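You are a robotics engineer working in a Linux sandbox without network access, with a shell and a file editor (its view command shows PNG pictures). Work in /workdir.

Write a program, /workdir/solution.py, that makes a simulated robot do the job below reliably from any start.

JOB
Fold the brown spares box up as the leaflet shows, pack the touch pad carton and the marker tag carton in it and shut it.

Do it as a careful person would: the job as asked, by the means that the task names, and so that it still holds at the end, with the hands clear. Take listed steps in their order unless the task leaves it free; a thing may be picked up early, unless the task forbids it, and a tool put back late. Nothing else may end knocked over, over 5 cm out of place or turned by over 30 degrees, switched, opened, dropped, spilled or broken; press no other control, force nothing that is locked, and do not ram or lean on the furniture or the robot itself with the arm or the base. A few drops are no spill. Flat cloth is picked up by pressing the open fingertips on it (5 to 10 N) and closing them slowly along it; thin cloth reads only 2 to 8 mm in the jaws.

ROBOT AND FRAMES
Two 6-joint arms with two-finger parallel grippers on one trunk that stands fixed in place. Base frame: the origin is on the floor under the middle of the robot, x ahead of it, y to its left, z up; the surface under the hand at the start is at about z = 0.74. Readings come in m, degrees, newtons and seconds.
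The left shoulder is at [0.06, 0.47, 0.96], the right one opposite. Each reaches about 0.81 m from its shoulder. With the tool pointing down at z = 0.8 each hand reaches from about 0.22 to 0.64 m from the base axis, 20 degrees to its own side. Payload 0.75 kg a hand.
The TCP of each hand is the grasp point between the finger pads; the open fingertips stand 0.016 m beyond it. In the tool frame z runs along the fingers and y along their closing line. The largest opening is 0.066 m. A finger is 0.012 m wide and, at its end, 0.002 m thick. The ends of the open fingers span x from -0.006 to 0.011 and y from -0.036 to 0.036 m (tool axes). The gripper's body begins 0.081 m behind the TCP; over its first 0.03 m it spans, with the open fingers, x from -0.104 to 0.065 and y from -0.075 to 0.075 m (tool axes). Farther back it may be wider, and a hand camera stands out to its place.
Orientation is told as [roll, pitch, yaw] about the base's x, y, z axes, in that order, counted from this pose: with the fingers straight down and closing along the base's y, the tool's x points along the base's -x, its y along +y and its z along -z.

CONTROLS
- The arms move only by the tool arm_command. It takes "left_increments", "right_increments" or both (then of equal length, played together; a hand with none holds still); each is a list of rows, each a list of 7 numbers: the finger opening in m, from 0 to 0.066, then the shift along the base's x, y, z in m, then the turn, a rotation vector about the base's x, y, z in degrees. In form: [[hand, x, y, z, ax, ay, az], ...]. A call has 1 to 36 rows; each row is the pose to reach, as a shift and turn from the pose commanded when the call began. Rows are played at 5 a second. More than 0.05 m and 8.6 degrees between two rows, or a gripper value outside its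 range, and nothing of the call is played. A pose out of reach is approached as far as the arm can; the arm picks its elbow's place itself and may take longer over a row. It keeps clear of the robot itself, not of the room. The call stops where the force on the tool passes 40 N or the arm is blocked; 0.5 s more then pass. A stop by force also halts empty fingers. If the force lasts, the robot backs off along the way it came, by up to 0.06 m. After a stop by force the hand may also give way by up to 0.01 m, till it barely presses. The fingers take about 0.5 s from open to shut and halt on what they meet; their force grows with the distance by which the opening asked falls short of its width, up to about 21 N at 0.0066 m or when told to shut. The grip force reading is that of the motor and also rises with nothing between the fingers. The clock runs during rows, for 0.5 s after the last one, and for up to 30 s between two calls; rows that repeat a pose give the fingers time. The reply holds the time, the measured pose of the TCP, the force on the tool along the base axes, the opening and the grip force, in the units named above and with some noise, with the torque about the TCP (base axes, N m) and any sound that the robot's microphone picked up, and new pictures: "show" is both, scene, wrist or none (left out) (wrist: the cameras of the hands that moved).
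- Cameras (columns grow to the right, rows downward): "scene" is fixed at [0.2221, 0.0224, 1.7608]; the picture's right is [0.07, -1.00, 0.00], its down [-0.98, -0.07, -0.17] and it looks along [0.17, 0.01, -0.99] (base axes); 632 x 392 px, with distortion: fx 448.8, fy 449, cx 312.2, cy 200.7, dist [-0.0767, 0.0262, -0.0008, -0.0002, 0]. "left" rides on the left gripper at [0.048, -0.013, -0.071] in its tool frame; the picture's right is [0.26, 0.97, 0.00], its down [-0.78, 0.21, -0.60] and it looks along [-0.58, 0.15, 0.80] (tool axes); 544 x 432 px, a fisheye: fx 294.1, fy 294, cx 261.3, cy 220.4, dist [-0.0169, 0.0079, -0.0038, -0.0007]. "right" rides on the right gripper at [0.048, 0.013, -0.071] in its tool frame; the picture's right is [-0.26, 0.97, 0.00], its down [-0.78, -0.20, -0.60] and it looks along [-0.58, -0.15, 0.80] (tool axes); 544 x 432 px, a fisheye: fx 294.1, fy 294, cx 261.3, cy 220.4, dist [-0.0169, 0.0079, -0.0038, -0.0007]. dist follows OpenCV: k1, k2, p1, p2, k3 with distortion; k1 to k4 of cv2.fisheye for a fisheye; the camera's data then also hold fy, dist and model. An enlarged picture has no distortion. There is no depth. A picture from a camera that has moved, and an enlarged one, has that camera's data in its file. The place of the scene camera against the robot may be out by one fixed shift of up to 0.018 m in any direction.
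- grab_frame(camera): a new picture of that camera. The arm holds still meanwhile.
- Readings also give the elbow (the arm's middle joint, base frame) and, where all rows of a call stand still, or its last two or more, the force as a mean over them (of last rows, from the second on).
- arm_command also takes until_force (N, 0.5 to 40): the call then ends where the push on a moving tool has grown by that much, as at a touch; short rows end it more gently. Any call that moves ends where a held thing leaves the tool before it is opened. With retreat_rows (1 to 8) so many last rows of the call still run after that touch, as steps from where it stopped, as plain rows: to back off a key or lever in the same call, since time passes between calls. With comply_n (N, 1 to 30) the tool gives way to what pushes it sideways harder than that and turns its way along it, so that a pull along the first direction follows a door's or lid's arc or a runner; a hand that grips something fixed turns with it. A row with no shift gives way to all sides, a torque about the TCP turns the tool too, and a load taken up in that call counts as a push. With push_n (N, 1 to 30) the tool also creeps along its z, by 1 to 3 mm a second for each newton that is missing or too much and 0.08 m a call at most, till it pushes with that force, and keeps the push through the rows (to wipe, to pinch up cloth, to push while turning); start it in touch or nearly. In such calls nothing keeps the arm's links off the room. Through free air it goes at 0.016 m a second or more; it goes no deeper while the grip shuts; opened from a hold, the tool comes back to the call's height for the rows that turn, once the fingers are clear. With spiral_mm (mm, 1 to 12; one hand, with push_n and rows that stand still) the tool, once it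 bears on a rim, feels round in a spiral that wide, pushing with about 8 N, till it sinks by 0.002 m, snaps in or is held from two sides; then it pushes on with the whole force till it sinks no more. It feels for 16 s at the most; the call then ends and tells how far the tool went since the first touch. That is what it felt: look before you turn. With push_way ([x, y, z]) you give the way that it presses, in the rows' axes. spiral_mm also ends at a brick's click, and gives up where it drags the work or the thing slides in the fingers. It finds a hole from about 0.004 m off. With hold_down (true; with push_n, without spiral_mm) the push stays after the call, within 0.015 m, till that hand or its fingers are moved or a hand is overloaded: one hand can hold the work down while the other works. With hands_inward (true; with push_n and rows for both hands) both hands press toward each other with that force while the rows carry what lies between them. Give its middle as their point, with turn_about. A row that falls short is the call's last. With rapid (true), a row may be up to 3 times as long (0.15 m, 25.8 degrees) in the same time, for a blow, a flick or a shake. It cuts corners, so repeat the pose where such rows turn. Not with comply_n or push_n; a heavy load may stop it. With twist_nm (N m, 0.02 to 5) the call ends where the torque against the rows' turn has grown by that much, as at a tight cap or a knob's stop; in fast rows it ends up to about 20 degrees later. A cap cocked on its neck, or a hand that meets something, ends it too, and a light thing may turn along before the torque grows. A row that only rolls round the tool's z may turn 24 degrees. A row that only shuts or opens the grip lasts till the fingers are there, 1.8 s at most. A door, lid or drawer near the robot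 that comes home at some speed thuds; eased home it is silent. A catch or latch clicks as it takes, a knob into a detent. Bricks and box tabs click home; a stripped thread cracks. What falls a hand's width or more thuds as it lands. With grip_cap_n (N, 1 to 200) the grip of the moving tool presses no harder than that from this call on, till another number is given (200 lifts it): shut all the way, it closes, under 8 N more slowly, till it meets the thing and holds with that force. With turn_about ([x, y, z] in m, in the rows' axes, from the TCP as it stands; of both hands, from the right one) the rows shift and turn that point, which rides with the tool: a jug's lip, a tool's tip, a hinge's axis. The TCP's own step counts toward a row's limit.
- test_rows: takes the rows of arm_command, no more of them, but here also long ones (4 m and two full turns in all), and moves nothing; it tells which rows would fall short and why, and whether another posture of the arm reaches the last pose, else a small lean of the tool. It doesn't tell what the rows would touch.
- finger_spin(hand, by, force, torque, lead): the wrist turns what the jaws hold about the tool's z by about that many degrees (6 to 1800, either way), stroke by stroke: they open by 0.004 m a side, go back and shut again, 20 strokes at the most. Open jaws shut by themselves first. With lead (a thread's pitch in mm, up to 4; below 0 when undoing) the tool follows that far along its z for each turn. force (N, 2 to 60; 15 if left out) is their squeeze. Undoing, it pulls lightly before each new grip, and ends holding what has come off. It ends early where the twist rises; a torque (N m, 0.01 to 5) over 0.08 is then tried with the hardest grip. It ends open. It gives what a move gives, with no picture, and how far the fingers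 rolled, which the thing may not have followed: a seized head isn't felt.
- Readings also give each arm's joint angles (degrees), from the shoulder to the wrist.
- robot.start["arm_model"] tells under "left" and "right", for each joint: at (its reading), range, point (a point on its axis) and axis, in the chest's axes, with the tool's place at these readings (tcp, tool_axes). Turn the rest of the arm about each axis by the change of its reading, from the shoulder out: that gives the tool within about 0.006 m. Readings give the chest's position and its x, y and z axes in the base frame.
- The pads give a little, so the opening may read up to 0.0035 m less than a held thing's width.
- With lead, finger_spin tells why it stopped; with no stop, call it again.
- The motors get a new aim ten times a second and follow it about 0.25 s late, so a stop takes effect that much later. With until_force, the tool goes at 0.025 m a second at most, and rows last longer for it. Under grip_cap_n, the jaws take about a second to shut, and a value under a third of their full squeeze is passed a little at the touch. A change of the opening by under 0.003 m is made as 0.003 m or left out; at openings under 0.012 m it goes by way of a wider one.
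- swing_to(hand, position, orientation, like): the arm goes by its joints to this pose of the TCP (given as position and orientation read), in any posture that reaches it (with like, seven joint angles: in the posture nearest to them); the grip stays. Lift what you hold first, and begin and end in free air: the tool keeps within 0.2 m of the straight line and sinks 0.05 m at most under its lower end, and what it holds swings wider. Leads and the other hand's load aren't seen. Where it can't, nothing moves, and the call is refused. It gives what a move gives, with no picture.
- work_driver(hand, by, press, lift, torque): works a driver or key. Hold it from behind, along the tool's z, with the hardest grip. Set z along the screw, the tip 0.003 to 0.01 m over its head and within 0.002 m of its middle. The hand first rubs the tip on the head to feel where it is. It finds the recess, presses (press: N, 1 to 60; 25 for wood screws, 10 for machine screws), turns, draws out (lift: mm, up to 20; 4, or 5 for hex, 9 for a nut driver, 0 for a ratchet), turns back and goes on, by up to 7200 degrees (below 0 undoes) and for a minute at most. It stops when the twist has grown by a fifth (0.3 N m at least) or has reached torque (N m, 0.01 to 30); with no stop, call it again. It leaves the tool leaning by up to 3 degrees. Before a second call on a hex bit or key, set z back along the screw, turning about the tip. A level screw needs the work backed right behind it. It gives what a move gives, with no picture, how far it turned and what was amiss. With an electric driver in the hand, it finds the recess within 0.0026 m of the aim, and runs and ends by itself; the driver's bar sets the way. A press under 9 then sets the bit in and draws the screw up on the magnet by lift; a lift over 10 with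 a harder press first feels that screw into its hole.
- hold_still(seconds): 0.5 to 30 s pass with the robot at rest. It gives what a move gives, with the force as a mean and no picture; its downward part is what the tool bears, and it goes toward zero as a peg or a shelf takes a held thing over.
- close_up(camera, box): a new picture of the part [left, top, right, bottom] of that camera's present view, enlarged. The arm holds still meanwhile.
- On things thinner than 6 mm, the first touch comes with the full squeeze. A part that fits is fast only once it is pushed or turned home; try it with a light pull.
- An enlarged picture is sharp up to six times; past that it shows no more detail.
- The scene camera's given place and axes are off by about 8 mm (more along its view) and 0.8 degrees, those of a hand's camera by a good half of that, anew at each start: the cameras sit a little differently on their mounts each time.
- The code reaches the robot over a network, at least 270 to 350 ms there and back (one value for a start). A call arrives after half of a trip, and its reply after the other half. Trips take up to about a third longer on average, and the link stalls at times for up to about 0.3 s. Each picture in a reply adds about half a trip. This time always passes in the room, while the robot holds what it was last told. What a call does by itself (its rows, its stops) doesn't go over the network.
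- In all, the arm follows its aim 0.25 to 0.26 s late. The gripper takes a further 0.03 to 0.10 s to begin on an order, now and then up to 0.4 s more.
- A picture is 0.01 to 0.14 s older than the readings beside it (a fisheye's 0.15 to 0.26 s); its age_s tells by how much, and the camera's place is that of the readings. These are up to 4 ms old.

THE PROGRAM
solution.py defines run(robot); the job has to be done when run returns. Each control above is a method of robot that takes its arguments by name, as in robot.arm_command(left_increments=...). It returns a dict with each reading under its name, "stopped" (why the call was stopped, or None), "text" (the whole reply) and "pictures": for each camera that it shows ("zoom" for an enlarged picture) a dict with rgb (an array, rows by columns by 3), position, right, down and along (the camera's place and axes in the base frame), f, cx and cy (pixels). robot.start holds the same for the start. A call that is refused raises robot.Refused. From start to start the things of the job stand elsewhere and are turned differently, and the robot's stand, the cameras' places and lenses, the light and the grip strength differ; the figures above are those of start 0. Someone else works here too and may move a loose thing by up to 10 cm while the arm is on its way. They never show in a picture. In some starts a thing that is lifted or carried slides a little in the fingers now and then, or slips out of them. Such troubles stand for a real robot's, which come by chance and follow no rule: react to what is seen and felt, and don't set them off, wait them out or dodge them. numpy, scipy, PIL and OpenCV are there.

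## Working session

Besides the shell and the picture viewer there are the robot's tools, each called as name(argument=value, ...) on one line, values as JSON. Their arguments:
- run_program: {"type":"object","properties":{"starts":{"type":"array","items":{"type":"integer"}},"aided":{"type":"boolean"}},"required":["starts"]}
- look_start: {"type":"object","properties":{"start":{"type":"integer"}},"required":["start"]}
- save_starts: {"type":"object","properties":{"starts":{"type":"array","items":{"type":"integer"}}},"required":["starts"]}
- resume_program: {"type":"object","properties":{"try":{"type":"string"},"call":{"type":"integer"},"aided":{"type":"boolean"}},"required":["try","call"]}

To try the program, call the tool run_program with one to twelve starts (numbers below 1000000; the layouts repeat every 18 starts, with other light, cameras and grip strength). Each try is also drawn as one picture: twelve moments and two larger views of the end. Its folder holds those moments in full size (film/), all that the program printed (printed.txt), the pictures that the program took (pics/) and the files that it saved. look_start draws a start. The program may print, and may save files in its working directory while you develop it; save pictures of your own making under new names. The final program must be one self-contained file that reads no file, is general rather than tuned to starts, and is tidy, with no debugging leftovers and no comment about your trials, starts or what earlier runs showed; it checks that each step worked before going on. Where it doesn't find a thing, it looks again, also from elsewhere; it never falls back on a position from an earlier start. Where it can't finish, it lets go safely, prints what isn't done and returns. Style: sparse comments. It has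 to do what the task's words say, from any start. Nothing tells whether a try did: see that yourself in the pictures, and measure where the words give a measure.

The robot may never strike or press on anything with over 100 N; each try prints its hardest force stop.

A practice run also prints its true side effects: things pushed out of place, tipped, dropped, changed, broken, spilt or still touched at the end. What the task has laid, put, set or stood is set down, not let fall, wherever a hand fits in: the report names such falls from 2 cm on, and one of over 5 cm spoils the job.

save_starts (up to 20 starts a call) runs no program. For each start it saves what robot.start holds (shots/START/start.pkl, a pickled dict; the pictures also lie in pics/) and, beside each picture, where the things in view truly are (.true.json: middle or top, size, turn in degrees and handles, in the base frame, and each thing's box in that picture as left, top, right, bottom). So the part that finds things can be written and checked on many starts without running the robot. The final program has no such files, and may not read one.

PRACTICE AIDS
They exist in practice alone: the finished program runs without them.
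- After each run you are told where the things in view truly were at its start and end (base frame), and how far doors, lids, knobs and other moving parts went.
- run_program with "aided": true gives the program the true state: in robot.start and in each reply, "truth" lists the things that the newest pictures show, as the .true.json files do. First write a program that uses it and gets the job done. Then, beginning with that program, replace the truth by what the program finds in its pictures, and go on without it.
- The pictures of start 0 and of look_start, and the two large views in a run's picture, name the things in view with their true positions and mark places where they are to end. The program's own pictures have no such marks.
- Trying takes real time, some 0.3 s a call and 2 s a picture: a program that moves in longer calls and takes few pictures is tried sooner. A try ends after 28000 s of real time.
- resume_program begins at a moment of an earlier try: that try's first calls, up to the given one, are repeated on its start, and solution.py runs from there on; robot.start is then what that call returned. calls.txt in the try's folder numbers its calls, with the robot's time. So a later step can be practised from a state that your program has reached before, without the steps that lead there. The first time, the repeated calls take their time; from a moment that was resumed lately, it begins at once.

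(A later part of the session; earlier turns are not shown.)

run_program(starts=[0,2,5,9,14,17], aided=true)

```text
start 0: the program ran to its end; ended at 795 s after 183 calls; force stops 0; side effects: none; picture: runs/056_start0/film.png
truly, at the start (base frame, m): brown spares box middle [0.353, 0.09, 0.741], turned 7.0 degrees; touch pad carton middle [0.399, -0.21, 0.749], turned 90.0 degrees; brown spares box inside top [0.353, 0.092, 0.743], turned 7.0 degrees; marker tag carton middle [0.566, -0.256, 0.749], turned 21.0 degrees; tennis ball middle [0.31, -0.326, 0.777], turned -84.0 degrees; brown spares box inner wall middle [0.374, -0.079, 0.741], turned to 0.0 degrees (shut 90.0, open 0.0); brown spares box wall top middle [0.371, -0.052, 0.741], turned to -0.0 degrees (shut 90.0, open 0.0); small black dish middle [0.31, -0.326, 0.75], turned -84.0 degrees; brown spares box front wall middle [0.368, -0.025, 0.741], turned to -0.0 degrees (shut 90.0, open 0.0); brown spares box left front ear middle [0.258, -0.04, 0.741], turned to -0.0 degrees (shut 90.0, open 0.0); brown spares box right front ear middle [0.477, -0.013, 0.741], turned to -0.0 degrees (shut 90.0, open 0.0); brown spares box left side middle [0.243, 0.076, 0.741], turned to 0.0 degrees (shut 90.0, open 0.0); brown spares box left back ear middle [0.229, 0.19, 0.741], turned to 0.0 degrees (shut 90.0, open 0.0); brown spares box back wall middle [0.339, 0.205, 0.741], turned to -0.0 degrees (shut 90.0, open 0.0); brown spares box right side middle [0.463, 0.104, 0.741], turned to 0.0 degrees (shut 90.0, open 0.0); brown spares box right back ear middle [0.448, 0.218, 0.741], turned to 0.0 degrees (shut 90.0, open 0.0)
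truly, at the end (base frame, m): brown spares box middle [0.402, 0.038, 0.741], turned 0.0 degrees; brown spares box inside top [0.402, 0.039, 0.743], turned 0.0 degrees; tennis ball middle [0.31, -0.326, 0.777], turned -84.0 degrees; brown spares box wall top middle [0.402, -0.051, 0.79], turned to 83.0 degrees (shut 90.0, open 0.0); small black dish middle [0.31, -0.326, 0.75], turned -84.0 degrees; brown spares box front wall middle [0.402, -0.054, 0.766], turned to 89.4 degrees (shut 90.0, open 0.0); brown spares box lid flap middle [0.402, -0.043, 0.77], turned to 87.1 degrees (shut 90.0, open 0.0); brown spares box inner wall middle [0.402, -0.047, 0.767], turned to 96.1 degrees (shut 90.0, open 0.0); brown spares box lid middle [0.402, 0.045, 0.79], turned to 92.5 degrees (shut 90.0, open 0.0); brown spares box left lid wing middle [0.319, 0.042, 0.771], turned to 87.7 degrees (shut 90.0, open 0.0); brown spares box left side middle [0.315, 0.038, 0.766], turned to 89.2 degrees (shut 90.0, open 0.0); brown spares box right lid wing middle [0.485, 0.041, 0.771], turned to 87.7 degrees (shut 90.0, open 0.0); brown spares box right side middle [0.489, 0.037, 0.766], turned to 89.2 degrees (shut 90.0, open 0.0); brown spares box back wall middle [0.403, 0.13, 0.766], turned to 87.3 degrees (shut 90.0, open 0.0)
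truly, parts that move: brown spares box inner wall turns from 90 (shut) to 0 (open) degrees: 0 at the start, 0 to 107.8 on the way, 96.1 at the end; brown spares box wall top turns from 90 (shut) to 0 (open) degrees: -0 at the start, -0 to 98.2 on the way, 83 at the end; brown spares box front wall turns from 90 (shut) to 0 (open) degrees: -0 at the start, -0 to 90.6 on the way, 89.4 at the end; brown spares box left front ear turns from 90 (shut) to 0 (open) degrees: -0 at the start, -47.4 to 155.5 on the way, 89.6 at the end; brown spares box right front ear turns from 90 (shut) to 0 (open) degrees: -0 at the start, -25.3 to 155.7 on the way, 89.6 at the end; brown spares box left side turns from 90 (shut) to 0 (open) degrees: 0 at the start, 0 to 151.6 on the way, 89.2 at the end; brown spares box left back ear turns from 90 (shut) to 0 (open) degrees: 0 at the start, -47.4 to 154.7 on the way, 89.4 at the end; brown spares box back wall turns from 90 (shut) to 0 (open) degrees: -0 at the start, -2.3 to 90.6 on the way, 87.3 at the end
  #106 ['heard: click, click']
The box is folded, packed and shut.
tries
22211111111122
== fold_side+1 #33 [392.5  40.2   1.1] Fs=22 FF=2 FB=2 ERR Fs-5
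== close_lid #183 [402.3  38.6  -0.2] bw=87 lid=94 Nw=93 Fw=80 fl=93 ERR Nw+5 Fw-8 fl+6

start 2: the program ran to its end; ended at 791 s after 183 calls; force stops 0; side effects: none; picture: runs/056_start2/film.png
truly, at the start (base frame, m): brown spares box middle [0.493, -0.015, 0.741], turned 12.0 degrees; touch pad carton middle [0.372, -0.286, 0.749], turned -77.0 degrees; brown spares box inside top [0.492, -0.014, 0.743], turned 12.0 degrees; marker tag carton middle [0.53, -0.281, 0.749], turned -49.0 degrees; brown spares box left back ear middle [0.361, 0.074, 0.741], turned to 0.0 degrees (shut 90.0, open 0.0); brown spares box left side middle [0.384, -0.038, 0.741], turned to 0.0 degrees (shut 90.0, open 0.0); brown spares box back wall middle [0.469, 0.098, 0.741], turned to -0.0 degrees (shut 90.0, open 0.0); brown spares box left lid wing middle [0.346, 0.188, 0.741], turned to 0.0 degrees (shut 90.0, open 0.0); brown spares box left front ear middle [0.409, -0.153, 0.741], turned to -0.0 degrees (shut 90.0, open 0.0); brown spares box lid middle [0.446, 0.206, 0.741], turned to 0.0 degrees (shut 90.0, open 0.0); tennis ball middle [0.404, -0.461, 0.777], turned -119.0 degrees; brown spares box front wall middle [0.517, -0.129, 0.741], turned to -0.0 degrees (shut 90.0, open 0.0); brown spares box inner wall middle [0.528, -0.182, 0.741], turned to 0.0 degrees (shut 90.0, open 0.0); brown spares box right back ear middle [0.577, 0.12, 0.741], turned to 0.0 degrees (shut 90.0, open 0.0); brown spares box wall top middle [0.523, -0.155, 0.741], turned to -0.0 degrees (shut 90.0, open 0.0); small black dish middle [0.404, -0.461, 0.75], turned -119.0 degrees
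truly, at the end (base frame, m): brown spares box middle [0.399, 0.036, 0.741], turned 0.0 degrees; brown spares box inside top [0.399, 0.038, 0.743], turned 0.0 degrees; brown spares box wall top middle [0.398, -0.053, 0.79], turned to 81.5 degrees (shut 90.0, open 0.0); brown spares box front wall middle [0.398, -0.056, 0.766], turned to 89.5 degrees (shut 90.0, open 0.0); brown spares box lid flap middle [0.399, -0.044, 0.771], turned to 87.2 degrees (shut 90.0, open 0.0); brown spares box inner wall middle [0.398, -0.049, 0.767], turned to 97.6 degrees (shut 90.0, open 0.0); tennis ball middle [0.404, -0.461, 0.777], turned -119.0 degrees; brown spares box lid middle [0.399, 0.043, 0.79], turned to 92.4 degrees (shut 90.0, open 0.0); brown spares box left lid wing middle [0.316, 0.04, 0.771], turned to 87.7 degrees (shut 90.0, open 0.0); brown spares box left side middle [0.312, 0.036, 0.766], turned to 89.6 degrees (shut 90.0, open 0.0); small black dish middle [0.404, -0.461, 0.75], turned -119.0 degrees; brown spares box right lid wing middle [0.482, 0.04, 0.771], turned to 87.7 degrees (shut 90.0, open 0.0); brown spares box right side middle [0.486, 0.036, 0.766], turned to 89.2 degrees (shut 90.0, open 0.0); brown spares box back wall middle [0.399, 0.129, 0.766], turned to 87.3 degrees (shut 90.0, open 0.0)
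truly, parts that move: brown spares box left back ear turns from 90 (shut) to 0 (open) degrees: 0 at the start, -37 to 156.8 on the way, 89.4 at the end; brown spares box left side turns from 90 (shut) to 0 (open) degrees: 0 at the start, 0 to 148.9 on the way, 89.6 at the end; brown spares box back wall turns from 90 (shut) to 0 (open) degrees: -0 at the start, -2.3 to 90.6 on the way, 87.3 at the end; brown spares box left lid wing turns from 90 (shut) to 0 (open) degrees: 0 at the start, -0.3 to 146 on the way, 87.7 at the end; brown spares box left front ear turns from 90 (shut) to 0 (open) degrees: -0 at the start, -37.1 to 151.8 on the way, 89.6 at the end; brown spares box lid turns from 90 (shut) to 0 (open) degrees: 0 at the start, -2.3 to 92.4 on the way, 92.4 at the end; brown spares box front wall turns from 90 (shut) to 0 (open) degrees: -0 at the start, -0 to 90.6 on the way, 89.5 at the end; brown spares box inner wall turns from 90 (shut) to 0 (open) degrees: 0 at the start, 0 to 109.8 on the way, 97.6 at the end
  #107 ['heard: click, click']
The box is folded, packed and shut.
tries
22211111111122
== fold_side+1 #34 [396.5  29.3  -0.7] Fs=20 FB=4 ERR Fs-7
== close_lid #179 [400.4  38.6  -0.1] bw=87 lid=82 Nw=88 Fw=87 fl=96 ERR fl+5
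== close_lid #183 [400.6  38.4  -0.1] bw=87 lid=95 Nw=91 Fw=81 fl=90 ERR Fw-7

start 5: the program ran to its end; ended at 796 s after 187 calls; force stops 0; side effects: none; picture: runs/056_start5/film.png
truly, at the start (base frame, m): brown spares box middle [0.474, -0.013, 0.741], turned 14.0 degrees; touch pad carton middle [0.345, -0.232, 0.749], turned -115.0 degrees; brown spares box inside top [0.473, -0.012, 0.743], turned 14.0 degrees; marker tag carton middle [0.57, -0.271, 0.749], turned -100.0 degrees; tennis ball middle [0.348, -0.36, 0.777], turned -57.0 degrees; small black dish middle [0.348, -0.36, 0.75], turned -57.0 degrees; brown spares box left front ear middle [0.394, -0.154, 0.741], turned to -0.0 degrees (shut 90.0, open 0.0); brown spares box inner wall middle [0.514, -0.179, 0.741], turned to 0.0 degrees (shut 90.0, open 0.0); brown spares box left back ear middle [0.339, 0.072, 0.741], turned to 0.0 degrees (shut 90.0, open 0.0); brown spares box wall top middle [0.508, -0.152, 0.741], turned to -0.0 degrees (shut 90.0, open 0.0); brown spares box front wall middle [0.501, -0.126, 0.741], turned to -0.0 degrees (shut 90.0, open 0.0); brown spares box left side middle [0.366, -0.04, 0.741], turned to 0.0 degrees (shut 90.0, open 0.0); brown spares box left lid wing middle [0.321, 0.185, 0.741], turned to 0.0 degrees (shut 90.0, open 0.0); brown spares box back wall middle [0.446, 0.099, 0.741], turned to -0.0 degrees (shut 90.0, open 0.0); brown spares box lid middle [0.42, 0.206, 0.741], turned to 0.0 degrees (shut 90.0, open 0.0); brown spares box right front ear middle [0.609, -0.101, 0.741], turned to -0.0 degrees (shut 90.0, open 0.0)
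truly, at the end (base frame, m): brown spares box inside top [0.397, 0.043, 0.743], turned -1.0 degrees; tennis ball middle [0.348, -0.36, 0.777], turned -57.0 degrees; brown spares box wall top middle [0.396, -0.047, 0.79], turned to 83.0 degrees (shut 90.0, open 0.0); brown spares box front wall middle [0.395, -0.05, 0.766], turned to 89.4 degrees (shut 90.0, open 0.0); brown spares box lid flap middle [0.396, -0.039, 0.77], turned to 87.0 degrees (shut 90.0, open 0.0); brown spares box inner wall middle [0.396, -0.043, 0.767], turned to 96.1 degrees (shut 90.0, open 0.0); small black dish middle [0.348, -0.36, 0.75], turned -57.0 degrees; brown spares box lid middle [0.397, 0.049, 0.79], turned to 92.6 degrees (shut 90.0, open 0.0); brown spares box left lid wing middle [0.314, 0.046, 0.771], turned to 87.8 degrees (shut 90.0, open 0.0); brown spares box left side middle [0.31, 0.043, 0.766], turned to 89.6 degrees (shut 90.0, open 0.0); brown spares box right lid wing middle [0.479, 0.044, 0.771], turned to 87.7 degrees (shut 90.0, open 0.0); brown spares box right side middle [0.483, 0.041, 0.766], turned to 89.2 degrees (shut 90.0, open 0.0); brown spares box back wall middle [0.398, 0.134, 0.766], turned to 87.3 degrees (shut 90.0, open 0.0)
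truly, parts that move: brown spares box left front ear turns from 90 (shut) to 0 (open) degrees: -0 at the start, -55.5 to 152.5 on the way, 89.6 at the end; brown spares box inner wall turns from 90 (shut) to 0 (open) degrees: 0 at the start, 0 to 108.7 on the way, 96.1 at the end; brown spares box left back ear turns from 90 (shut) to 0 (open) degrees: 0 at the start, -55.4 to 156.5 on the way, 89.4 at the end; brown spares box wall top turns from 90 (shut) to 0 (open) degrees: -0 at the start, -0 to 97.6 on the way, 83 at the end; brown spares box front wall turns from 90 (shut) to 0 (open) degrees: -0 at the start, -0 to 90.6 on the way, 89.4 at the end; brown spares box left side turns from 90 (shut) to 0 (open) degrees: 0 at the start, 0 to 153.8 on the way, 89.6 at the end; brown spares box left lid wing turns from 90 (shut) to 0 (open) degrees: 0 at the start, -0.2 to 145 on the way, 87.8 at the end; brown spares box back wall turns from 90 (shut) to 0 (open) degrees: -0 at the start, -2.3 to 90.6 on the way, 87.3 at the end
  #107 ['heard: click, click']
The box is folded, packed and shut.
tries
22211111111123
== close_lid #179 [400.1  37.3  -1.1] bw=87 lid=80 Nw=87 Fw=88 fl=96 ERR fl+5
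== close_lid #187 [400.3  37.6  -1. ] bw=87 lid=93 Nw=91 Fw=87 fl=90

start 9: the program ran to its end; ended at 774 s after 183 calls; force stops 0; side effects: none; picture: runs/056_start9/film.png
truly, at the start (base frame, m): brown spares box middle [0.418, -0.004, 0.741], turned 13.0 degrees; touch pad carton middle [0.392, -0.257, 0.749], turned -103.0 degrees; brown spares box inside top [0.418, -0.002, 0.743], turned 13.0 degrees; marker tag carton middle [0.531, -0.261, 0.749], turned 109.0 degrees; brown spares box left side middle [0.31, -0.028, 0.741], turned to 0.0 degrees (shut 90.0, open 0.0); brown spares box left back ear middle [0.285, 0.084, 0.741], turned to 0.0 degrees (shut 90.0, open 0.0); brown spares box back wall middle [0.392, 0.109, 0.741], turned to -0.0 degrees (shut 90.0, open 0.0); brown spares box left front ear middle [0.336, -0.143, 0.741], turned to -0.0 degrees (shut 90.0, open 0.0); brown spares box front wall middle [0.443, -0.117, 0.741], turned to -0.0 degrees (shut 90.0, open 0.0); brown spares box right side middle [0.526, 0.021, 0.741], turned to 0.0 degrees (shut 90.0, open 0.0); brown spares box wall top middle [0.45, -0.143, 0.741], turned to -0.0 degrees (shut 90.0, open 0.0); brown spares box right back ear middle [0.5, 0.133, 0.741], turned to 0.0 degrees (shut 90.0, open 0.0); brown spares box inner wall middle [0.455, -0.17, 0.741], turned to 0.0 degrees (shut 90.0, open 0.0); brown spares box left lid wing middle [0.269, 0.198, 0.741], turned to 0.0 degrees (shut 90.0, open 0.0); brown spares box lid middle [0.368, 0.217, 0.741], turned to 0.0 degrees (shut 90.0, open 0.0); brown spares box right front ear middle [0.552, -0.094, 0.741], turned to -0.0 degrees (shut 90.0, open 0.0)
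truly, at the end (base frame, m): brown spares box middle [0.405, 0.03, 0.741], turned 0.0 degrees; brown spares box wall top middle [0.405, -0.058, 0.79], turned to 82.9 degrees (shut 90.0, open 0.0); brown spares box front wall middle [0.405, -0.061, 0.766], turned to 89.4 degrees (shut 90.0, open 0.0); brown spares box lid flap middle [0.405, -0.05, 0.77], turned to 87.0 degrees (shut 90.0, open 0.0); brown spares box inner wall middle [0.405, -0.054, 0.767], turned to 96.1 degrees (shut 90.0, open 0.0); tennis ball middle [0.458, -0.449, 0.777], turned -122.0 degrees; brown spares box lid middle [0.405, 0.038, 0.79], turned to 92.6 degrees (shut 90.0, open 0.0); brown spares box left lid wing middle [0.323, 0.035, 0.771], turned to 87.7 degrees (shut 90.0, open 0.0); brown spares box left side middle [0.319, 0.031, 0.766], turned to 89.5 degrees (shut 90.0, open 0.0); small black dish middle [0.458, -0.449, 0.75], turned -122.0 degrees; brown spares box right lid wing middle [0.488, 0.034, 0.771], turned to 87.7 degrees (shut 90.0, open 0.0); brown spares box right side middle [0.492, 0.03, 0.766], turned to 89.2 degrees (shut 90.0, open 0.0); brown spares box back wall middle [0.406, 0.123, 0.766], turned to 87.3 degrees (shut 90.0, open 0.0)
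truly, parts that move: brown spares box left side turns from 90 (shut) to 0 (open) degrees: 0 at the start, 0 to 148.2 on the way, 89.5 at the end; brown spares box left back ear turns from 90 (shut) to 0 (open) degrees: 0 at the start, -34.1 to 155.1 on the way, 89.4 at the end; brown spares box back wall turns from 90 (shut) to 0 (open) degrees: -0 at the start, -2.3 to 90.5 on the way, 87.3 at the end; brown spares box left front ear turns from 90 (shut) to 0 (open) degrees: -0 at the start, -34.2 to 153.8 on the way, 89.6 at the end; brown spares box front wall turns from 90 (shut) to 0 (open) degrees: -0 at the start, -0 to 90.6 on the way, 89.4 at the end; brown spares box right side turns from 90 (shut) to 0 (open) degrees: 0 at the start, 0 to 147.6 on the way, 89.2 at the end; brown spares box wall top turns from 90 (shut) to 0 (open) degrees: -0 at the start, -0 to 97.8 on the way, 82.9 at the end; brown spares box right back ear turns from 90 (shut) to 0 (open) degrees: 0 at the start, -31 to 154.5 on the way, 89.5 at the end
  #107 ['heard: click, click']
The box is folded, packed and shut.
tries
22211111111122
== close_lid #183 [402.5  32.8  -0.1] bw=88 lid=93 Nw=91 Fw=87 fl=99 ERR fl+12

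start 14: the program ran to its end; ended at 1029 s after 244 calls; force stops 0; side effects: none; picture: runs/056_start14/film.png
truly, at the start (base frame, m): brown spares box middle [0.397, 0.082, 0.741], turned 64.0 degrees; touch pad carton middle [0.555, -0.218, 0.749], turned 45.0 degrees; brown spares box inside top [0.396, 0.083, 0.743], turned 64.0 degrees; marker tag carton middle [0.589, -0.059, 0.749], turned -31.0 degrees; brown spares box right side middle [0.447, 0.181, 0.741], turned to 0.0 degrees (shut 90.0, open 0.0); brown spares box right back ear middle [0.343, 0.232, 0.741], turned to 0.0 degrees (shut 90.0, open 0.0); brown spares box back wall middle [0.294, 0.134, 0.741], turned to -0.0 degrees (shut 90.0, open 0.0); brown spares box right front ear middle [0.552, 0.129, 0.741], turned to -0.0 degrees (shut 90.0, open 0.0); brown spares box front wall middle [0.501, 0.03, 0.741], turned to -0.0 degrees (shut 90.0, open 0.0); brown spares box left side middle [0.348, -0.017, 0.741], turned to 0.0 degrees (shut 90.0, open 0.0); brown spares box right lid wing middle [0.237, 0.274, 0.741], turned to 0.0 degrees (shut 90.0, open 0.0); brown spares box left back ear middle [0.245, 0.034, 0.741], turned to 0.0 degrees (shut 90.0, open 0.0); brown spares box lid middle [0.195, 0.183, 0.741], turned to 0.0 degrees (shut 90.0, open 0.0); brown spares box wall top middle [0.525, 0.018, 0.741], turned to -0.0 degrees (shut 90.0, open 0.0); brown spares box inner wall middle [0.55, 0.006, 0.741], turned to 0.0 degrees (shut 90.0, open 0.0); brown spares box left front ear middle [0.453, -0.069, 0.741], turned to -0.0 degrees (shut 90.0, open 0.0)
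truly, at the end (base frame, m): brown spares box middle [0.405, 0.019, 0.741], turned 3.0 degrees; brown spares box inside top [0.405, 0.021, 0.743], turned 3.0 degrees; brown spares box wall top middle [0.41, -0.069, 0.79], turned to 82.5 degrees (shut 90.0, open 0.0); brown spares box front wall middle [0.41, -0.073, 0.766], turned to 89.4 degrees (shut 90.0, open 0.0); brown spares box inner wall middle [0.409, -0.066, 0.767], turned to 96.5 degrees (shut 90.0, open 0.0); brown spares box lid flap middle [0.409, -0.061, 0.769], turned to 86.8 degrees (shut 90.0, open 0.0); brown spares box lid middle [0.405, 0.026, 0.789], turned to 92.8 degrees (shut 90.0, open 0.0); brown spares box left lid wing middle [0.322, 0.019, 0.771], turned to 87.8 degrees (shut 90.0, open 0.0); brown spares box left side middle [0.319, 0.015, 0.766], turned to 89.7 degrees (shut 90.0, open 0.0); box leaflet middle [0.624, 0.387, 0.873], turned -56.0 degrees; brown spares box right lid wing middle [0.488, 0.027, 0.771], turned to 87.7 degrees (shut 90.0, open 0.0); brown spares box right side middle [0.492, 0.023, 0.766], turned to 89.2 degrees (shut 90.0, open 0.0); brown spares box back wall middle [0.401, 0.112, 0.766], turned to 87.4 degrees (shut 90.0, open 0.0)
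truly, parts that move: brown spares box right side turns from 90 (shut) to 0 (open) degrees: 0 at the start, 0 to 148.4 on the way, 89.2 at the end; brown spares box right back ear turns from 90 (shut) to 0 (open) degrees: 0 at the start, -34.4 to 157.3 on the way, 89.5 at the end; brown spares box back wall turns from 90 (shut) to 0 (open) degrees: -0 at the start, -2.4 to 90.8 on the way, 87.4 at the end; brown spares box right front ear turns from 90 (shut) to 0 (open) degrees: -0 at the start, -34.5 to 156.4 on the way, 89.7 at the end; brown spares box front wall turns from 90 (shut) to 0 (open) degrees: -0 at the start, -0 to 90.6 on the way, 89.4 at the end; brown spares box left side turns from 90 (shut) to 0 (open) degrees: 0 at the start, 0 to 146.5 on the way, 89.7 at the end; brown spares box right lid wing turns from 90 (shut) to 0 (open) degrees: 0 at the start, 0 to 144.6 on the way, 87.7 at the end; brown spares box left back ear turns from 90 (shut) to 0 (open) degrees: 0 at the start, -27.9 to 153.9 on the way, 89.4 at the end
  #112 ['heard: click, click']
  fit 0.89
The box is folded, packed and shut.
tries
32211111111136
== close_lid #192 [397.9  32.5   0.3] bw=49 lid=47 Nw=85 Fw=95 fl=61 ERR Fw+10
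== close_lid #204 [403.   21.6   1.3] bw=50 lid=50 Nw=86 Fw=106 fl=64 ERR Fw+21
== close_lid #216 [405.8  19.4   1.3] bw=83 lid=61 Nw=86 Fw=106 fl=76 ERR Fw+20 fl+12
== close_lid #228 [405.9  21.6   2.7] bw=53 lid=56 Nw=86 Fw=106 fl=51 ERR Fw+21 fl+12
== close_lid #244 [404.2  20.4   2.9] bw=88 lid=96 Nw=95 Fw=84 fl=99 ERR Nw+7 fl+12

start 17: the program ran to its end; ended at 1013 s after 236 calls; force stops 0; side effects: none; picture: runs/056_start17/film.png
truly, at the start (base frame, m): brown spares box middle [0.339, 0.039, 0.741], turned 26.0 degrees; touch pad carton middle [0.492, -0.244, 0.749], turned -71.0 degrees; brown spares box inside top [0.339, 0.04, 0.743], turned 26.0 degrees; marker tag carton middle [0.233, -0.246, 0.749], turned 28.0 degrees; brown spares box left side middle [0.24, -0.01, 0.741], turned to 0.0 degrees (shut 90.0, open 0.0); tennis ball middle [0.292, -0.426, 0.777], turned -55.0 degrees; brown spares box left front ear middle [0.293, -0.116, 0.741], turned to -0.0 degrees (shut 90.0, open 0.0); brown spares box front wall middle [0.391, -0.065, 0.741], turned to -0.0 degrees (shut 90.0, open 0.0); brown spares box left back ear middle [0.189, 0.093, 0.741], turned to 0.0 degrees (shut 90.0, open 0.0); brown spares box back wall middle [0.288, 0.142, 0.741], turned to -0.0 degrees (shut 90.0, open 0.0); brown spares box wall top middle [0.403, -0.089, 0.741], turned to -0.0 degrees (shut 90.0, open 0.0); brown spares box right side middle [0.439, 0.088, 0.741], turned to 0.0 degrees (shut 90.0, open 0.0); small black dish middle [0.292, -0.426, 0.75], turned -55.0 degrees; brown spares box inner wall middle [0.415, -0.114, 0.741], turned to 0.0 degrees (shut 90.0, open 0.0); brown spares box right front ear middle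 [0.491, -0.017, 0.741], turned to -0.0 degrees (shut 90.0, open 0.0); brown spares box right back ear middle [0.387, 0.191, 0.741], turned to 0.0 degrees (shut 90.0, open 0.0)
truly, at the end (base frame, m): brown spares box middle [0.399, 0.039, 0.741], turned 1.0 degrees; touch pad carton middle [0.431, 0.038, 0.752], turned -178.0 degrees; brown spares box inside top [0.399, 0.041, 0.743], turned 1.0 degrees; marker tag carton middle [0.233, -0.246, 0.749], turned 28.0 degrees; brown spares box lid flap middle [0.393, 0.311, 0.889], turned to 54.8 degrees (shut 90.0, open 0.0); brown spares box left lid wing middle [0.311, 0.231, 0.836], turned to 85.1 degrees (shut 90.0, open 0.0); brown spares box lid middle [0.394, 0.241, 0.819], turned to 0.7 degrees (shut 90.0, open 0.0); brown spares box right lid wing middle [0.478, 0.234, 0.836], turned to 85.1 degrees (shut 90.0, open 0.0); brown spares box left back ear middle [0.337, 0.126, 0.765], turned to 89.3 degrees (shut 90.0, open 0.0); brown spares box back wall middle [0.396, 0.15, 0.755], turned to 34.6 degrees (shut 90.0, open 0.0); brown spares box right back ear middle [0.457, 0.129, 0.766], turned to 89.3 degrees (shut 90.0, open 0.0); brown spares box left side middle [0.312, 0.037, 0.766], turned to 90.0 degrees (shut 90.0, open 0.0); brown spares box right side middle [0.486, 0.041, 0.766], turned to 88.8 degrees (shut 90.0, open 0.0); brown spares box wall top middle [0.401, -0.05, 0.79], turned to 82.0 degrees (shut 90.0, open 0.0); brown spares box inner wall middle [0.401, -0.046, 0.767], turned to 97.0 degrees (shut 90.0, open 0.0); brown spares box left front ear middle [0.344, -0.051, 0.765], turned to 89.6 degrees (shut 90.0, open 0.0)
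truly, parts that move: brown spares box left side turns from 90 (shut) to 0 (open) degrees: 0 at the start, 0 to 147.6 on the way, 90 at the end; brown spares box left front ear turns from 90 (shut) to 0 (open) degrees: -0 at the start, -31.7 to 151.9 on the way, 89.6 at the end; brown spares box front wall turns from 90 (shut) to 0 (open) degrees: -0 at the start, -0 to 90.2 on the way, 89.5 at the end; brown spares box left back ear turns from 90 (shut) to 0 (open) degrees: 0 at the start, -31.6 to 153.5 on the way, 89.3 at the end; brown spares box back wall turns from 90 (shut) to 0 (open) degrees: -0 at the start, -2.3 to 89.9 on the way, 34.6 at the end; brown spares box wall top turns from 90 (shut) to 0 (open) degrees: -0 at the start, -0 to 97.9 on the way, 82 at the end; brown spares box right side turns from 90 (shut) to 0 (open) degrees: 0 at the start, 0 to 148.7 on the way, 88.8 at the end; brown spares box inner wall turns from 90 (shut) to 0 (open) degrees: 0 at the start, 0 to 109.4 on the way, 97 at the end
  #108 ['heard: click, click']
Stopping, since packing the cartons did not succeed. Not done: packing the cartons, shutting the lid.
tries
22211111111112
== fold_wing-1 #141 [398.3  38.6   0.1] bw=38 lid=-3 Nw=85 ERR fl+10
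== pack #235 [399.5  37.6   1. ]
```

```bash
cd /workdir; grep -n "pack" runs/056_start17/trace.txt | sed -n 9,32p | cut -c1-170; grep -A70 "== pack" runs/056_start14/trace.txt | grep -v "pack" | cut -c1-190 | tail -75
```

```text
161:== pack #158 [400.   37.4   1. ] 
163:#159 t682 pack [399.2  37.9   0.8] L[-93.5 464.3 260.5] o66.0 F[7 1 4] R[-108.1 -538.3  258. ] o66.0 F[ 8 -1  1] 
164:#160 t682 pack [399.2  37.9   0.8] 
165:#162 t698 pack [399.3  37.9   0.9] R[-173.9 -277.6   32.1] o0.0 F[1 0 4] 
166:#163 t703 pack [399.3  37.9   0.9] R[ -56.7 -281.1  117.2] o0.0 F[ 2  1 -7] 
167:#164 t706 pack. [399.3  37.8   0.9] L[-66.6 330.1 310.1] o66.0 F[-5 -1 -3] R[-119.2 -246.3  258.1] o65.8 F[8 6 0] 
168:== pack #165 [400.1  37.7   1. ] 
170:#166 t715 pack [399.2  37.9   0.8] L[-93.2 462.6 258.8] o66.0 F[8 0 4] R[-149.7 -537.7  268.8] o65.8 F[7 0 2] 
171:#167 t715 pack [399.2  37.9   0.8] 
172:#169 t730 pack [399.3  37.9   0.9] R[-217.1 -283.9   97. ] o0.0 F[-4 -6  3] 
173:#170 t735 pack [399.3  37.9   0.9] R[ -97.3 -282.1  186.2] o0.0 F[ 0  1 -6] 
174:#171 t738 pack. [399.3  37.8   0.9] L[-67.  330.9 308. ] o66.0 F[-7  0 -5] R[-162.2 -247.3  322.7] o65.8 F[ 3  3 -2] 
175:== pack #172 [399.8  37.5   1. ] 
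177:#173 t746 pack [399.2  37.9   0.8] L[-90.3 462.8 258.3] o66.0 F[7 1 2] R[-191.2 -538.   336.5] o65.8 F[7 0 2] 
178:#174 t746 pack [399.2  37.9   0.8] 
179:#176 t762 pack [399.3  37.9   0.9] R[-256.5 -283.1  103.4] o0.0 F[1 2 4] 
180:#177 t764 pack [399.3  37.9   0.9] R[-253.4 -284.5  100. ] o0.0 F[1 3 3] 
181:#178 t767 pack. [399.2  37.8   0.9] L[-68.  330.6 309.9] o66.0 F[-6  0 -5] R[-325.  -251.5  227.5] o66.0 F[ 4  7 -1] 
182:== pack #179 [400.2  37.7   1. ] 
184:#180 t774 pack [399.2  37.9   0.8] L[-82.9 433.4 266.1] o66.0 F[7 1 2] R[-326.7 -477.6  235.9] o66.0 F[4 1 2] 
185:#181 t774 pack [399.2  37.9   0.8] 
186:#183 t789 pack [399.3  37.8   0.9] R[-333.9 -285.7  111.4] o0.0 F[-1 -7  3] 
187:#184 t794 pack [399.3  37.8   0.9] R[-214.6 -282.4  203.3] o0.0 F[ 1  1 -6] 
188:#185 t797 pack. [399.   37.8   0.8] L[-58.5 301.1 316.8] o66.0 F[-7 -1 -4] R[-281.7 -246.7  341.8] o65.8 F[6 6 2] 
-- state 18
-- state 19
-- state 20
#181 t795 close_lid [397.8  35.2   1. ] L[-27.9 400.9 102.6] o55.8 F[2 0 3] R[  -0.7 -119.7   97.3] o11.8 F[-5 -4  3] 
#182 t799 close_lid [397.8  35.    1. ] L[ -7.1 285.4  74.8] o55.8 F[-4  0  5] R[  0.4 -90.3  47.1] o12.7 F[-4 -4 11] 
#183 t805 close_lid [397.9  35.2   1. ] L[  1.7 107.6  68.8] o55.8 F[-6  5  5] bw=86 lid=7
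#184 t809 close_lid [397.9  35.1   1. ] L[ 0.7 76.9 57.2] o56.0 F[-5  5  5] fw=90 bw=90 lid=53 Nw=88 Fw=86
#185 t815 close_lid [397.9  35.    0.9] R[  0.8 -71.6 140.1] o28.7 F[ 1 -1  4] lid=60 fl=56
#186 t817 close_lid [397.5  35.9   0.5] L[-2.1 72.4 57.8] o56.0 F[ 0  1 -5] R[  0.7 -70.7 123.2] o26.5 F[-5 -8  5] lid=63 fl=78
#187 t819 close_lid [397.7  35.6   0.5] L[-2.2 72.2 58.3] o56.4 F[ 3  3 -4] R[ -0.4 -60.7 111.1] o26.9 F[-6 -9  6] lid=64 fl=110
#188 t822 close_lid [397.1  34.6   0.1] L[-1.6 72.4 59.2] o56.4 F[-1  6 -2] R[ -2.6 -66.2  70.7] o27.2 F[-7 -7  6] lid=79 fl=114
#189 t824 close_lid [397.2  33.7   0.2] L[-0.4 74.4 58.8] o55.8 F[ 3 -3 -2] R[  3.6 -98.4 127.6] o36.5 F[ 8  6 -6] fw=89 bw=88 fl=94
#190 t826 close_lid [397.4  33.2   0.4] L[ -0.7 113.  109.1] o55.8 F[ 8 -6 -6] bw=58 lid=49 Nw=87 Fw=85 fl=64
#191 t829 close_lid. [397.3  33.1   0.4] L[-70.2 331.1 309.2] o65.8 F[ 2 -1 -4] R[ -73.9 -242.3  245.8] o66.0 F[ 8  5 -1] bw=50 lid=45
== close_lid #192 [397.9  32.5   0.3] bw=49 lid=47 Nw=85 Fw=95 fl=61 ERR Fw+10
-- state 21
#193 t841 close_lid [397.4  33.    0.4] L[-27.1 403.8 106.3] o55.8 F[2 1 4] R[  -0.7 -120.7   97.8] o11.8 F[-5 -4  4] 
#194 t848 close_lid [397.4  32.9   0.4] L[ -0.6 148.8 120.8] o55.8 F[-7  2  3] R[  0.2 -90.9  47. ] o12.7 F[-2 -1 10] fw=90
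#195 t851 close_lid [397.5  33.1   0.4] L[ 5.8 79.4 54.5] o56.2 F[-7  8  5] bw=89 lid=49
#196 t853 close_lid [397.4  33.2   0.4] L[-0.6 75.2 54.3] o55.9 F[ 1  1 -6] lid=59 Fw=87
#197 t859 close_lid [397.4  33.1   0.4] R[ -0.2 -71.4 137.8] o30.0 F[1 1 4] lid=61
#198 t861 close_lid [396.9  32.4   0.2] L[-2.8 75.2 54.6] o56.0 F[ 7 -2 -8] R[ -0.5 -68.7 122.3] o25.0 F[-6 -7  4] bw=85 lid=67 fl=77
#199 t863 close_lid [400.   33.9   1.5] L[-3.1 75.3 55.5] o56.6 F[ 1  7 -5] R[ -0.2 -66.8 114.5] o28.0 F[ -5 -14   8] lid=70 fl=85
#200 t866 close_lid [404.   38.5   2.4] L[-3.2 73.8 55.4] o56.8 F[-1 10 -4] R[ -0.5 -82.6  72.3] o27.4 F[ -8 -17  10] bw=86 lid=83 Nw=88 fl=69
#201 t868 close_lid [402.2  31.9   1.4] L[-3.5 76.8 57. ] o55.9 F[ 1  0 -5] R[ -4.8 -99.9 130.1] o36.2 F[ 9  6 -5] bw=83 lid=65 fl=64
#202 t870 close_lid [402.3  22.6   1.3] L[  0.1 122.4 110.2] o55.8 F[ 9 -6 -6] bw=54 lid=49 Nw=87 Fw=85
#203 t873 close_lid. [402.2  22.6   1.3] L[-67.6 342.9 310.2] o65.8 F[ 3  0 -4] R[ -80.5 -235.5  246.2] o66.0 F[ 8  5 -2] bw=51 lid=48
== close_lid #204 [403.   21.6   1.3] bw=50 lid=50 Nw=86 Fw=106 fl=64 ERR Fw+21
-- state 22
#205 t885 close_lid [402.3  22.6   1.3] L[-28.6 404.1 104.8] o55.8 F[1 0 3] R[   0.5 -118.9   97.5] o11.6 F[-6 -4  4] 
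#206 t892 close_lid [402.8  22.7   1.5] L[ -0.3 138.2 118.6] o55.8 F[-6  3  3] R[ -0.4 -90.3  47.1] o12.8 F[-5 -3 14] 
#207 t896 close_lid [402.9  22.8   1.4] L[ 6.3 79.5 51.9] o56.2 F[-6  9  5] bw=89 lid=51 Fw=86
#208 t898 close_lid [402.8  22.9   1.4] L[-1.4 75.7 53.5] o55.9 F[ 0  1 -4] lid=61
#209 t904 close_lid [402.8  23.    1.4] R[  1.  -70.7 138.2] o31.4 F[1 1 4] 
#210 t906 close_lid [402.1  21.2   1.3] L[-1.3 75.2 56.5] o56.0 F[-1  2 -5] R[  0.4 -69.4 122.9] o25.4 F[ 2 -1  4] fw=89 bw=86 lid=67 fl=76
#211 t907 close_lid [405.4  22.3   2.4] L[-1.8 75.4 56.8] o56.4 F[ 8  2 -4] R[  1.4 -67.5 113.4] o25.4 F[ -8 -13   8] bw=84 lid=71 fl=84
#212 t910 close_lid [408.1  26.5   2.6] L[-1.9 73.8 56.8] o57.0 F[ 1  7 -5] R[  0.9 -84.2  70. ] o27.8 F[ -3 -11   9] bw=86 lid=83 Nw=88 Fw=87 fl=68
#213 t913 close_lid [404.6  21.    1.2] L[-1.8 76.8 57.7] o55.9 F[-1  1 -3] R[ -0.3 -98.  128.6] o36.2 F[ 8  5 -7] bw=83 lid=65 fl=64
#214 t915 close_lid [405.   19.5   1.4] L[ -1.1 117.7 109.6] o55.8 F[ 8 -5 -6] 
#215 t918 close_lid. [405.   19.5   1.4] L[-63.9 334.6 310. ] o65.8 F[ 1 -1 -6] R[ -79.2 -242.3  247.2] o66.0 F[ 9  5 -2] bw=82 lid=62
== close_lid #216 [405.8  19.4   1.3] bw=83 lid=61 Nw=86 Fw=106 fl=76 ERR Fw+20 fl+12
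-- state 23
#217 t929 close_lid [405.   19.4   1.4] L[-26.6 402.9 104.1] o55.8 F[3 1 4] R[  -1.3 -118.7   99. ] o11.6 F[-5 -4  4] 
#218 t938 close_lid [405.   19.5   1.4] L[ -0.1  57.2 114.8] o55.8 F[-6  5  5] R[  1.4 -90.7  47.2] o12.5 F[-1 -1 10] 
#219 t941 close_lid [405.3  19.3   1.2] L[ 8.8 70.6 79.6] o53.2 F[-14  15  29] NB=96 FB=96 bw=91 lid=71 fl=72
#220 t943 close_lid [405.4  19.1   1.2] L[ 6.6 70.7 74.4] o54.4 F[0 1 8] NB=89 FB=89 bw=86 lid=77 fl=64
#221 t949 close_lid [405.4  19.1   1.2] R[ -0.4 -65.4 133.6] o33.5 F[1 1 4] 
#222 t951 close_lid [405.4  19.    1.2] L[ 6.8 69.7 74.3] o54.1 F[ 0  2 18] R[ -1.4 -68.8 123.1] o26.5 F[ 8  6 -4] lid=76
#223 t952 close_lid [406.1  19.1   1.5] L[ 6.8 70.5 74. ] o54.4 F[ 3  3 18] R[ -3.6 -62.7 109.2] o26.9 F[ -7 -10   5] lid=79
#224 t956 close_lid [406.8  20.6   2.3] L[ 6.6 68.8 73. ] o54.2 F[ 1  2 16] R[ -3.3 -69.6  72. ] o29.3 F[-2 -6  9] bw=87 lid=91 fl=18
#225 t959 close_lid [406.7  20.8   2.3] L[ 6.4 68.7 73.1] o54.0 F[ 2  0 16] R[  -2.2 -101.3  127.3] o36.5 F[ 9  6 -6] lid=89 fl=36
#226 t961 close_lid [405.2  22.2   2.8] L[  6.  110.5 110.4] o55.8 F[ 8 -5 -6] FB=88 bw=54 lid=56 Nw=87 Fw=85 fl=39
#227 t964 close_lid. [405.1  22.3   2.8] L[-54.8 330.8 306.6] o65.8 F[ 8 -2  1] R[ -82.6 -244.7  250.3] o65.5 F[9 4 0] 
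== close_lid #228 [405.9  21.6   2.7] bw=53 lid=56 Nw=86 Fw=106 fl=51 ERR Fw+21 fl+12
-- state 24
#229 t976 close_lid [405.2  22.3   2.8] L[-29.  403.2 106.4] o55.8 F[1 0 4] R[   0.2 -120.9   96. ] o12.1 F[-6 -3  4] 
#230 t983 close_lid [405.2  22.3   2.8] L[ -1. 131. 120.] o55.8 F[-6  4  4] R[  0.4 -90.8  47. ] o13.2 F[-5 -4 15] fw=90
#231 t986 close_lid [405.3  22.4   2.9] L[ 6.1 79.8 52.7] o56.2 F[-6  8  5] FB=92 bw=87 lid=54 Fw=86
#232 t988 close_lid [405.4  22.5   2.9] L[-1.8 76.4 52.9] o55.9 F[ 0  1 -5] lid=65
#233 t994 close_lid [405.5  22.4   2.9] R[  0.9 -73.7 139.8] o28.2 F[1 1 4] fw=89 iw=96 bw=84 lid=68 fl=43
#234 t996 close_lid [404.5  19.3   2.4] L[-1.6 75.9 55.4] o56.3 F[ 1  3 -5] R[  0.5 -64.4 124.1] o25.3 F[-7 -7  5] FB=89 lid=69 fl=79
#235 t998 close_lid [404.1  18.6   2.6] L[-1.2 75.5 56.4] o56.5 F[ 2  2 -5] R[  0.3 -58.  111.3] o25.6 F[-6 -9  5] lid=70 fl=106
#236 t1001 close_lid [403.4  18.9   2.4] L[-1.2 74.3 56.9] o56.3 F[ 1  3 -4] R[ -2.1 -64.   68.8] o28.1 F[-2 -6  6] bw=86 lid=83 Fw=87 fl=112
#237 t1004 close_lid [403.3  19.    2.7] L[ 0.7 77.2 56.3] o55.8 F[ 1 -1 -4] R[  3.  -96.3 127.5] o36.1 F[ 9  6 -7] fl=91
#238 t1005 close_lid [403.3  19.    2.7] L[  3.6 114.9 111. ] o55.8 F[ 7 -6 -6] 
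#239 t1008 close_lid. [403.2  18.9   2.7] L[-50.1 332.8 310.7] o65.8 F[ 1 -1 -6] R[ -79.1 -238.9  246.1] o66.0 F[ 7  4 -1] 
== close_lid #240 [403.9  18.5   2.6] bw=87 lid=82 Nw=87 Fw=105 fl=93 ERR Fw+17
-- state 25
#241 t1020 close_lid [403.3  19.    2.7] R[  0.7 -71.8 140.4] o30.0 F[-12 -12  -2] 
#242 t1025 close_lid [403.3  20.6   2.9] R[  1.4 -73.7 110.6] o30.0 F[ 2  3 -6] lid=93 Nw=88 fl=87
#243 t1028 close_lid. [403.3  20.6   3. ] L[-54.1 331.8 309.5] o65.8 F[ 9 -1  3] R[ -81.5 -242.3  249.1] o66.0 F[9 4 1] 
== close_lid #244 [404.2  20.4   2.9] bw=88 lid=96 Nw=95 Fw=84 fl=99 ERR Nw+7 fl+12
```

```bash
cd /workdir && for r in 056_start0 056_start2 056_start5 056_start9 055_start7 055_start10; do echo $r; grep "close_lid" runs/$r/trace.txt | sed -n 4,11p | cut -d' ' -f1,4- | cut -c1-170; done; sed -n 160,164p runs/056_start17/calls.txt | cut -c1-400
```

```text
056_start0
#171 [401.9  42.5  -0.1] L[-0.5 77.  56.6] o56.0 F[-8  7  4] bw=90 lid=53 Nw=87
#172 [402.2  41.5  -0.1] R[ -0.5 -70.5 140.4] o28.4 F[1 2 4] fw=89 lid=60 Fw=87
#173 [401.9  42.4  -0.1] L[-3.2 73.4 55.9] o56.2 F[ 8 -2 -7] R[ -0.7 -70.1 122.3] o25.4 F[-6 -8  5] lid=64 fl=80
#174 [401.6  41.1   0.2] L[-3.8 73.9 56.6] o57.2 F[-1  6 -5] R[ -2.6 -61.4 110.8] o26.0 F[ -6 -10   5] bw=88 lid=66 fl=108
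#175 [400.9  39.6  -0.1] L[-3.9 74.1 57.3] o57.0 F[-3  5 -4] R[ -3.  -64.   67.6] o28.4 F[-8 -9  5] lid=82 fl=116
#176 [401.6  38.8  -0.2] L[-1.3 77.1 58.3] o56.0 F[ 3 -2 -5] R[  0.7 -96.2 127.4] o35.8 F[ 9  6 -6] NB=89 bw=86 fl=91
#177 [401.6  38.8  -0.2] L[  1.2 118.  109.7] o56.0 F[ 9 -4 -7] 
#178 [401.5  38.8  -0.1] L[-69.4 335.1 310.7] o66.0 F[ 3 -1 -5] R[ -69.1 -242.1  247.4] o66.0 F[ 8  5 -1] 
056_start2
#171 [400.5  40.8  -0.2] L[-0.7 76.4 56.3] o55.9 F[-5  5  6] bw=91 lid=55 Nw=87 Fw=87
#172 [401.1  39.9   0. ] R[ -1.  -71.7 139.5] o28.4 F[1 2 5] lid=61
#173 [400.8  41.7  -0.3] L[-3.8 72.2 56. ] o56.1 F[ 0  2 -5] R[ -0.5 -69.8 122.6] o25.3 F[-6 -9  4] lid=64 fl=80
#174 [400.8  40.8  -0.3] L[-3.6 72.7 56.5] o57.0 F[ 1  3 -7] R[ -1.5 -61.5 110.9] o26.0 F[-6 -9  5] bw=88 lid=66 fl=108
#175 [399.8  39.5  -0.2] L[-4.  74.  56.4] o56.8 F[ 8 -1 -6] R[ -4.4 -65.3  69.6] o27.5 F[-6 -9  6] bw=87 lid=83 fl=112
#176 [399.7  38.9  -0.1] L[-0.3 76.9 57.7] o56.1 F[ 3 -2 -4] R[  1.6 -97.5 127.3] o35.6 F[ 7  7 -7] NB=90 fl=91
#177 [399.7  38.9  -0.1] L[  1.6 114.1 108.8] o56.1 F[ 8 -4 -6] 
#178 [399.6  38.9  -0.1] L[-69.9 331.7 308.6] o66.0 F[ 1  0 -5] R[ -70.3 -242.9  247.3] o65.6 F[ 7  6 -1] 
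056_start5
#171 [401.4  40.3  -0.3] L[-0.3 76.4 57.6] o56.0 F[-8  7  6] bw=91 lid=52 Nw=88 Fw=86
#172 [401.7  39.4  -0.5] R[  0.3 -72.2 139.8] o28.7 F[2 2 2] lid=60 fl=57
#173 [401.2  40.6  -1.2] L[-4.1 71.8 56.7] o56.7 F[ 2  2 -5] R[  0.  -71.3 121.9] o25.5 F[ -7 -10   5] lid=63 fl=81
#174 [401.3  40.5  -1.1] L[-4.1 72.  56.9] o57.0 F[ 3  2 -7] R[ -1.8 -62.7 111. ] o26.6 F[ -6 -11   6] lid=64 fl=109
#175 [399.8  38.2  -1.3] L[-3.9 73.1 57.3] o57.0 F[ 4  3 -8] R[ -2.6 -65.1  68.2] o28.3 F[-7 -9  6] bw=88 lid=81 fl=115
#176 [399.8  38.   -1.2] L[-1.9 75.6 57.5] o56.0 F[ 2 -2 -4] R[  4.4 -96.9 128.5] o36.4 F[ 8  7 -6] bw=87 fl=91
#177 [399.8  38.   -1.2] L[  2.2 114.8 109.3] o56.0 F[ 8 -5 -6] 
#178 [399.7  37.9  -1.1] L[-77.9 330.  308.8] o66.1 F[ 2  0 -4] R[ -65.9 -245.5  248.3] o66.1 F[9 5 0] 
056_start9
#171 [402.7  35.6   0.3] L[-0.3 76.8 56.3] o56.1 F[-7  7  5] bw=90 lid=54 Nw=87
#172 [402.8  34.9   0.2] R[  0.8 -72.3 140.3] o28.3 F[1 0 4] fw=89 lid=60 fl=56
#173 [402.9  35.8   0.2] L[-3.1 72.8 56.5] o56.1 F[ 8 -2 -6] R[  0.9 -69.8 122.6] o25.3 F[-5 -8  5] lid=63 fl=82
#174 [402.4  35.    0. ] L[-3.7 73.5 56.8] o56.8 F[-2  5 -5] R[ -0.5 -60.9 111.8] o26.0 F[-5 -9  5] bw=89 lid=65 fl=109
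#175 [401.7  34.3  -0.1] L[-3.3 73.1 57.8] o56.6 F[-1  4 -4] R[ -3.1 -66.5  69.3] o27.7 F[ 0 -3  5] lid=80 fl=114
#176 [402.1  33.4  -0. ] L[-0.5 75.8 58.4] o55.9 F[-1  0 -2] R[  2.  -98.4 127.6] o36.1 F[ 7  6 -6] fl=94
#177 [402.1  33.4  -0. ] L[  0.6 114.7 109.3] o55.9 F[10 -5 -6] 
#178 [401.9  33.5   0.1] L[-68.9 332.9 311.2] o65.9 F[ 2  0 -3] R[ -70.9 -243.8  247.6] o65.9 F[ 7  4 -2] 
055_start7
#183 [405.6  49.2  -0.6] L[-1.8 76.5 55.8] o56.0 F[-7  7  4] lid=55 Nw=87 Fw=87
#184 [405.8  47.8  -0.7] R[  0.5 -70.9 140.2] o29.2 F[1 2 5] lid=60 fl=60
#185 [405.3  48.6  -1.2] L[-4.6 71.7 56.9] o56.2 F[ 3  1 -6] R[  0.3 -70.2 122.6] o25.0 F[-7 -9  5] lid=63 fl=84
#186 [405.   48.7  -1.3] L[-4.5 71.6 57.2] o56.3 F[-1  4 -7] R[ -2.  -61.9 110.2] o25.7 F[ -7 -11   5] lid=65 fl=112
#187 [404.   47.7  -1.5] L[-4.3 71.8 57.6] o56.2 F[ 9 -2 -6] R[ -3.5 -66.3  69.5] o27.4 F[-7 -8  6] lid=79 fl=117
#188 [404.2  48.1  -1.2] L[-2.8 73.7 57.6] o56.0 F[ 1  0 -3] R[  1.5 -99.1 127.8] o36.4 F[ 7  7 -6] bw=88 fl=93
#189 [404.2  48.1  -1.2] L[  0.8 113.5 108.7] o56.0 F[ 9 -3 -6] 
#190 [404.2  48.   -1.2] L[-77.  328.1 311. ] o65.9 F[ 5 -1 -3] R[ -63.9 -245.3  247.1] o66.1 F[8 6 0] 
055_start10
#175 [399.8  37.7  -0.1] L[-0.6 77.4 57.3] o56.1 F[-6  5  5] bw=90 lid=53 Nw=88 Fw=87
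#176 [400.4  37.6   0. ] R[ -0.3 -72.7 139.6] o29.1 F[2 1 4] lid=60 fl=57
#177 [400.   38.5  -0.4] L[-3.2 72.9 56.9] o56.1 F[-2  5  3] R[  0.2 -70.3 121.3] o25.1 F[-6 -9  4] lid=63 fl=83
#178 [400.   38.2  -0.4] L[-3.1 73.1 56.7] o56.4 F[ 5  1 -5] R[ -1.8 -61.7 110.5] o28.5 F[-6 -9  5] lid=64 fl=108
#179 [398.7  37.7  -0.8] L[-3.2 73.1 56.7] o56.7 F[ 5  1 -5] R[ -4.5 -66.8  69.5] o27.9 F[ 0 -3  5] lid=79 fl=113
#180 [399.   36.8  -0.3] L[-2.9 75.9 56.7] o55.8 F[ 1 -1 -4] R[  1.4 -98.3 127.8] o36.3 F[ 8  7 -6] bw=89 fl=94
#181 [399.   36.8  -0.3] L[  0.1 113.8 110.1] o55.8 F[ 8 -5 -6] 
#182 [398.9  36.8  -0.2] L[-73.  330.4 310.8] o66.0 F[ 1 -1 -4] R[ -68.6 -244.9  247.1] o66.0 F[ 6  5 -2] 
160 682.4 s grab_frame
161 683.0 s close_up
162 698.0 s arm_command
163 703.1 s arm_command
164 706.4 s arm_command
```

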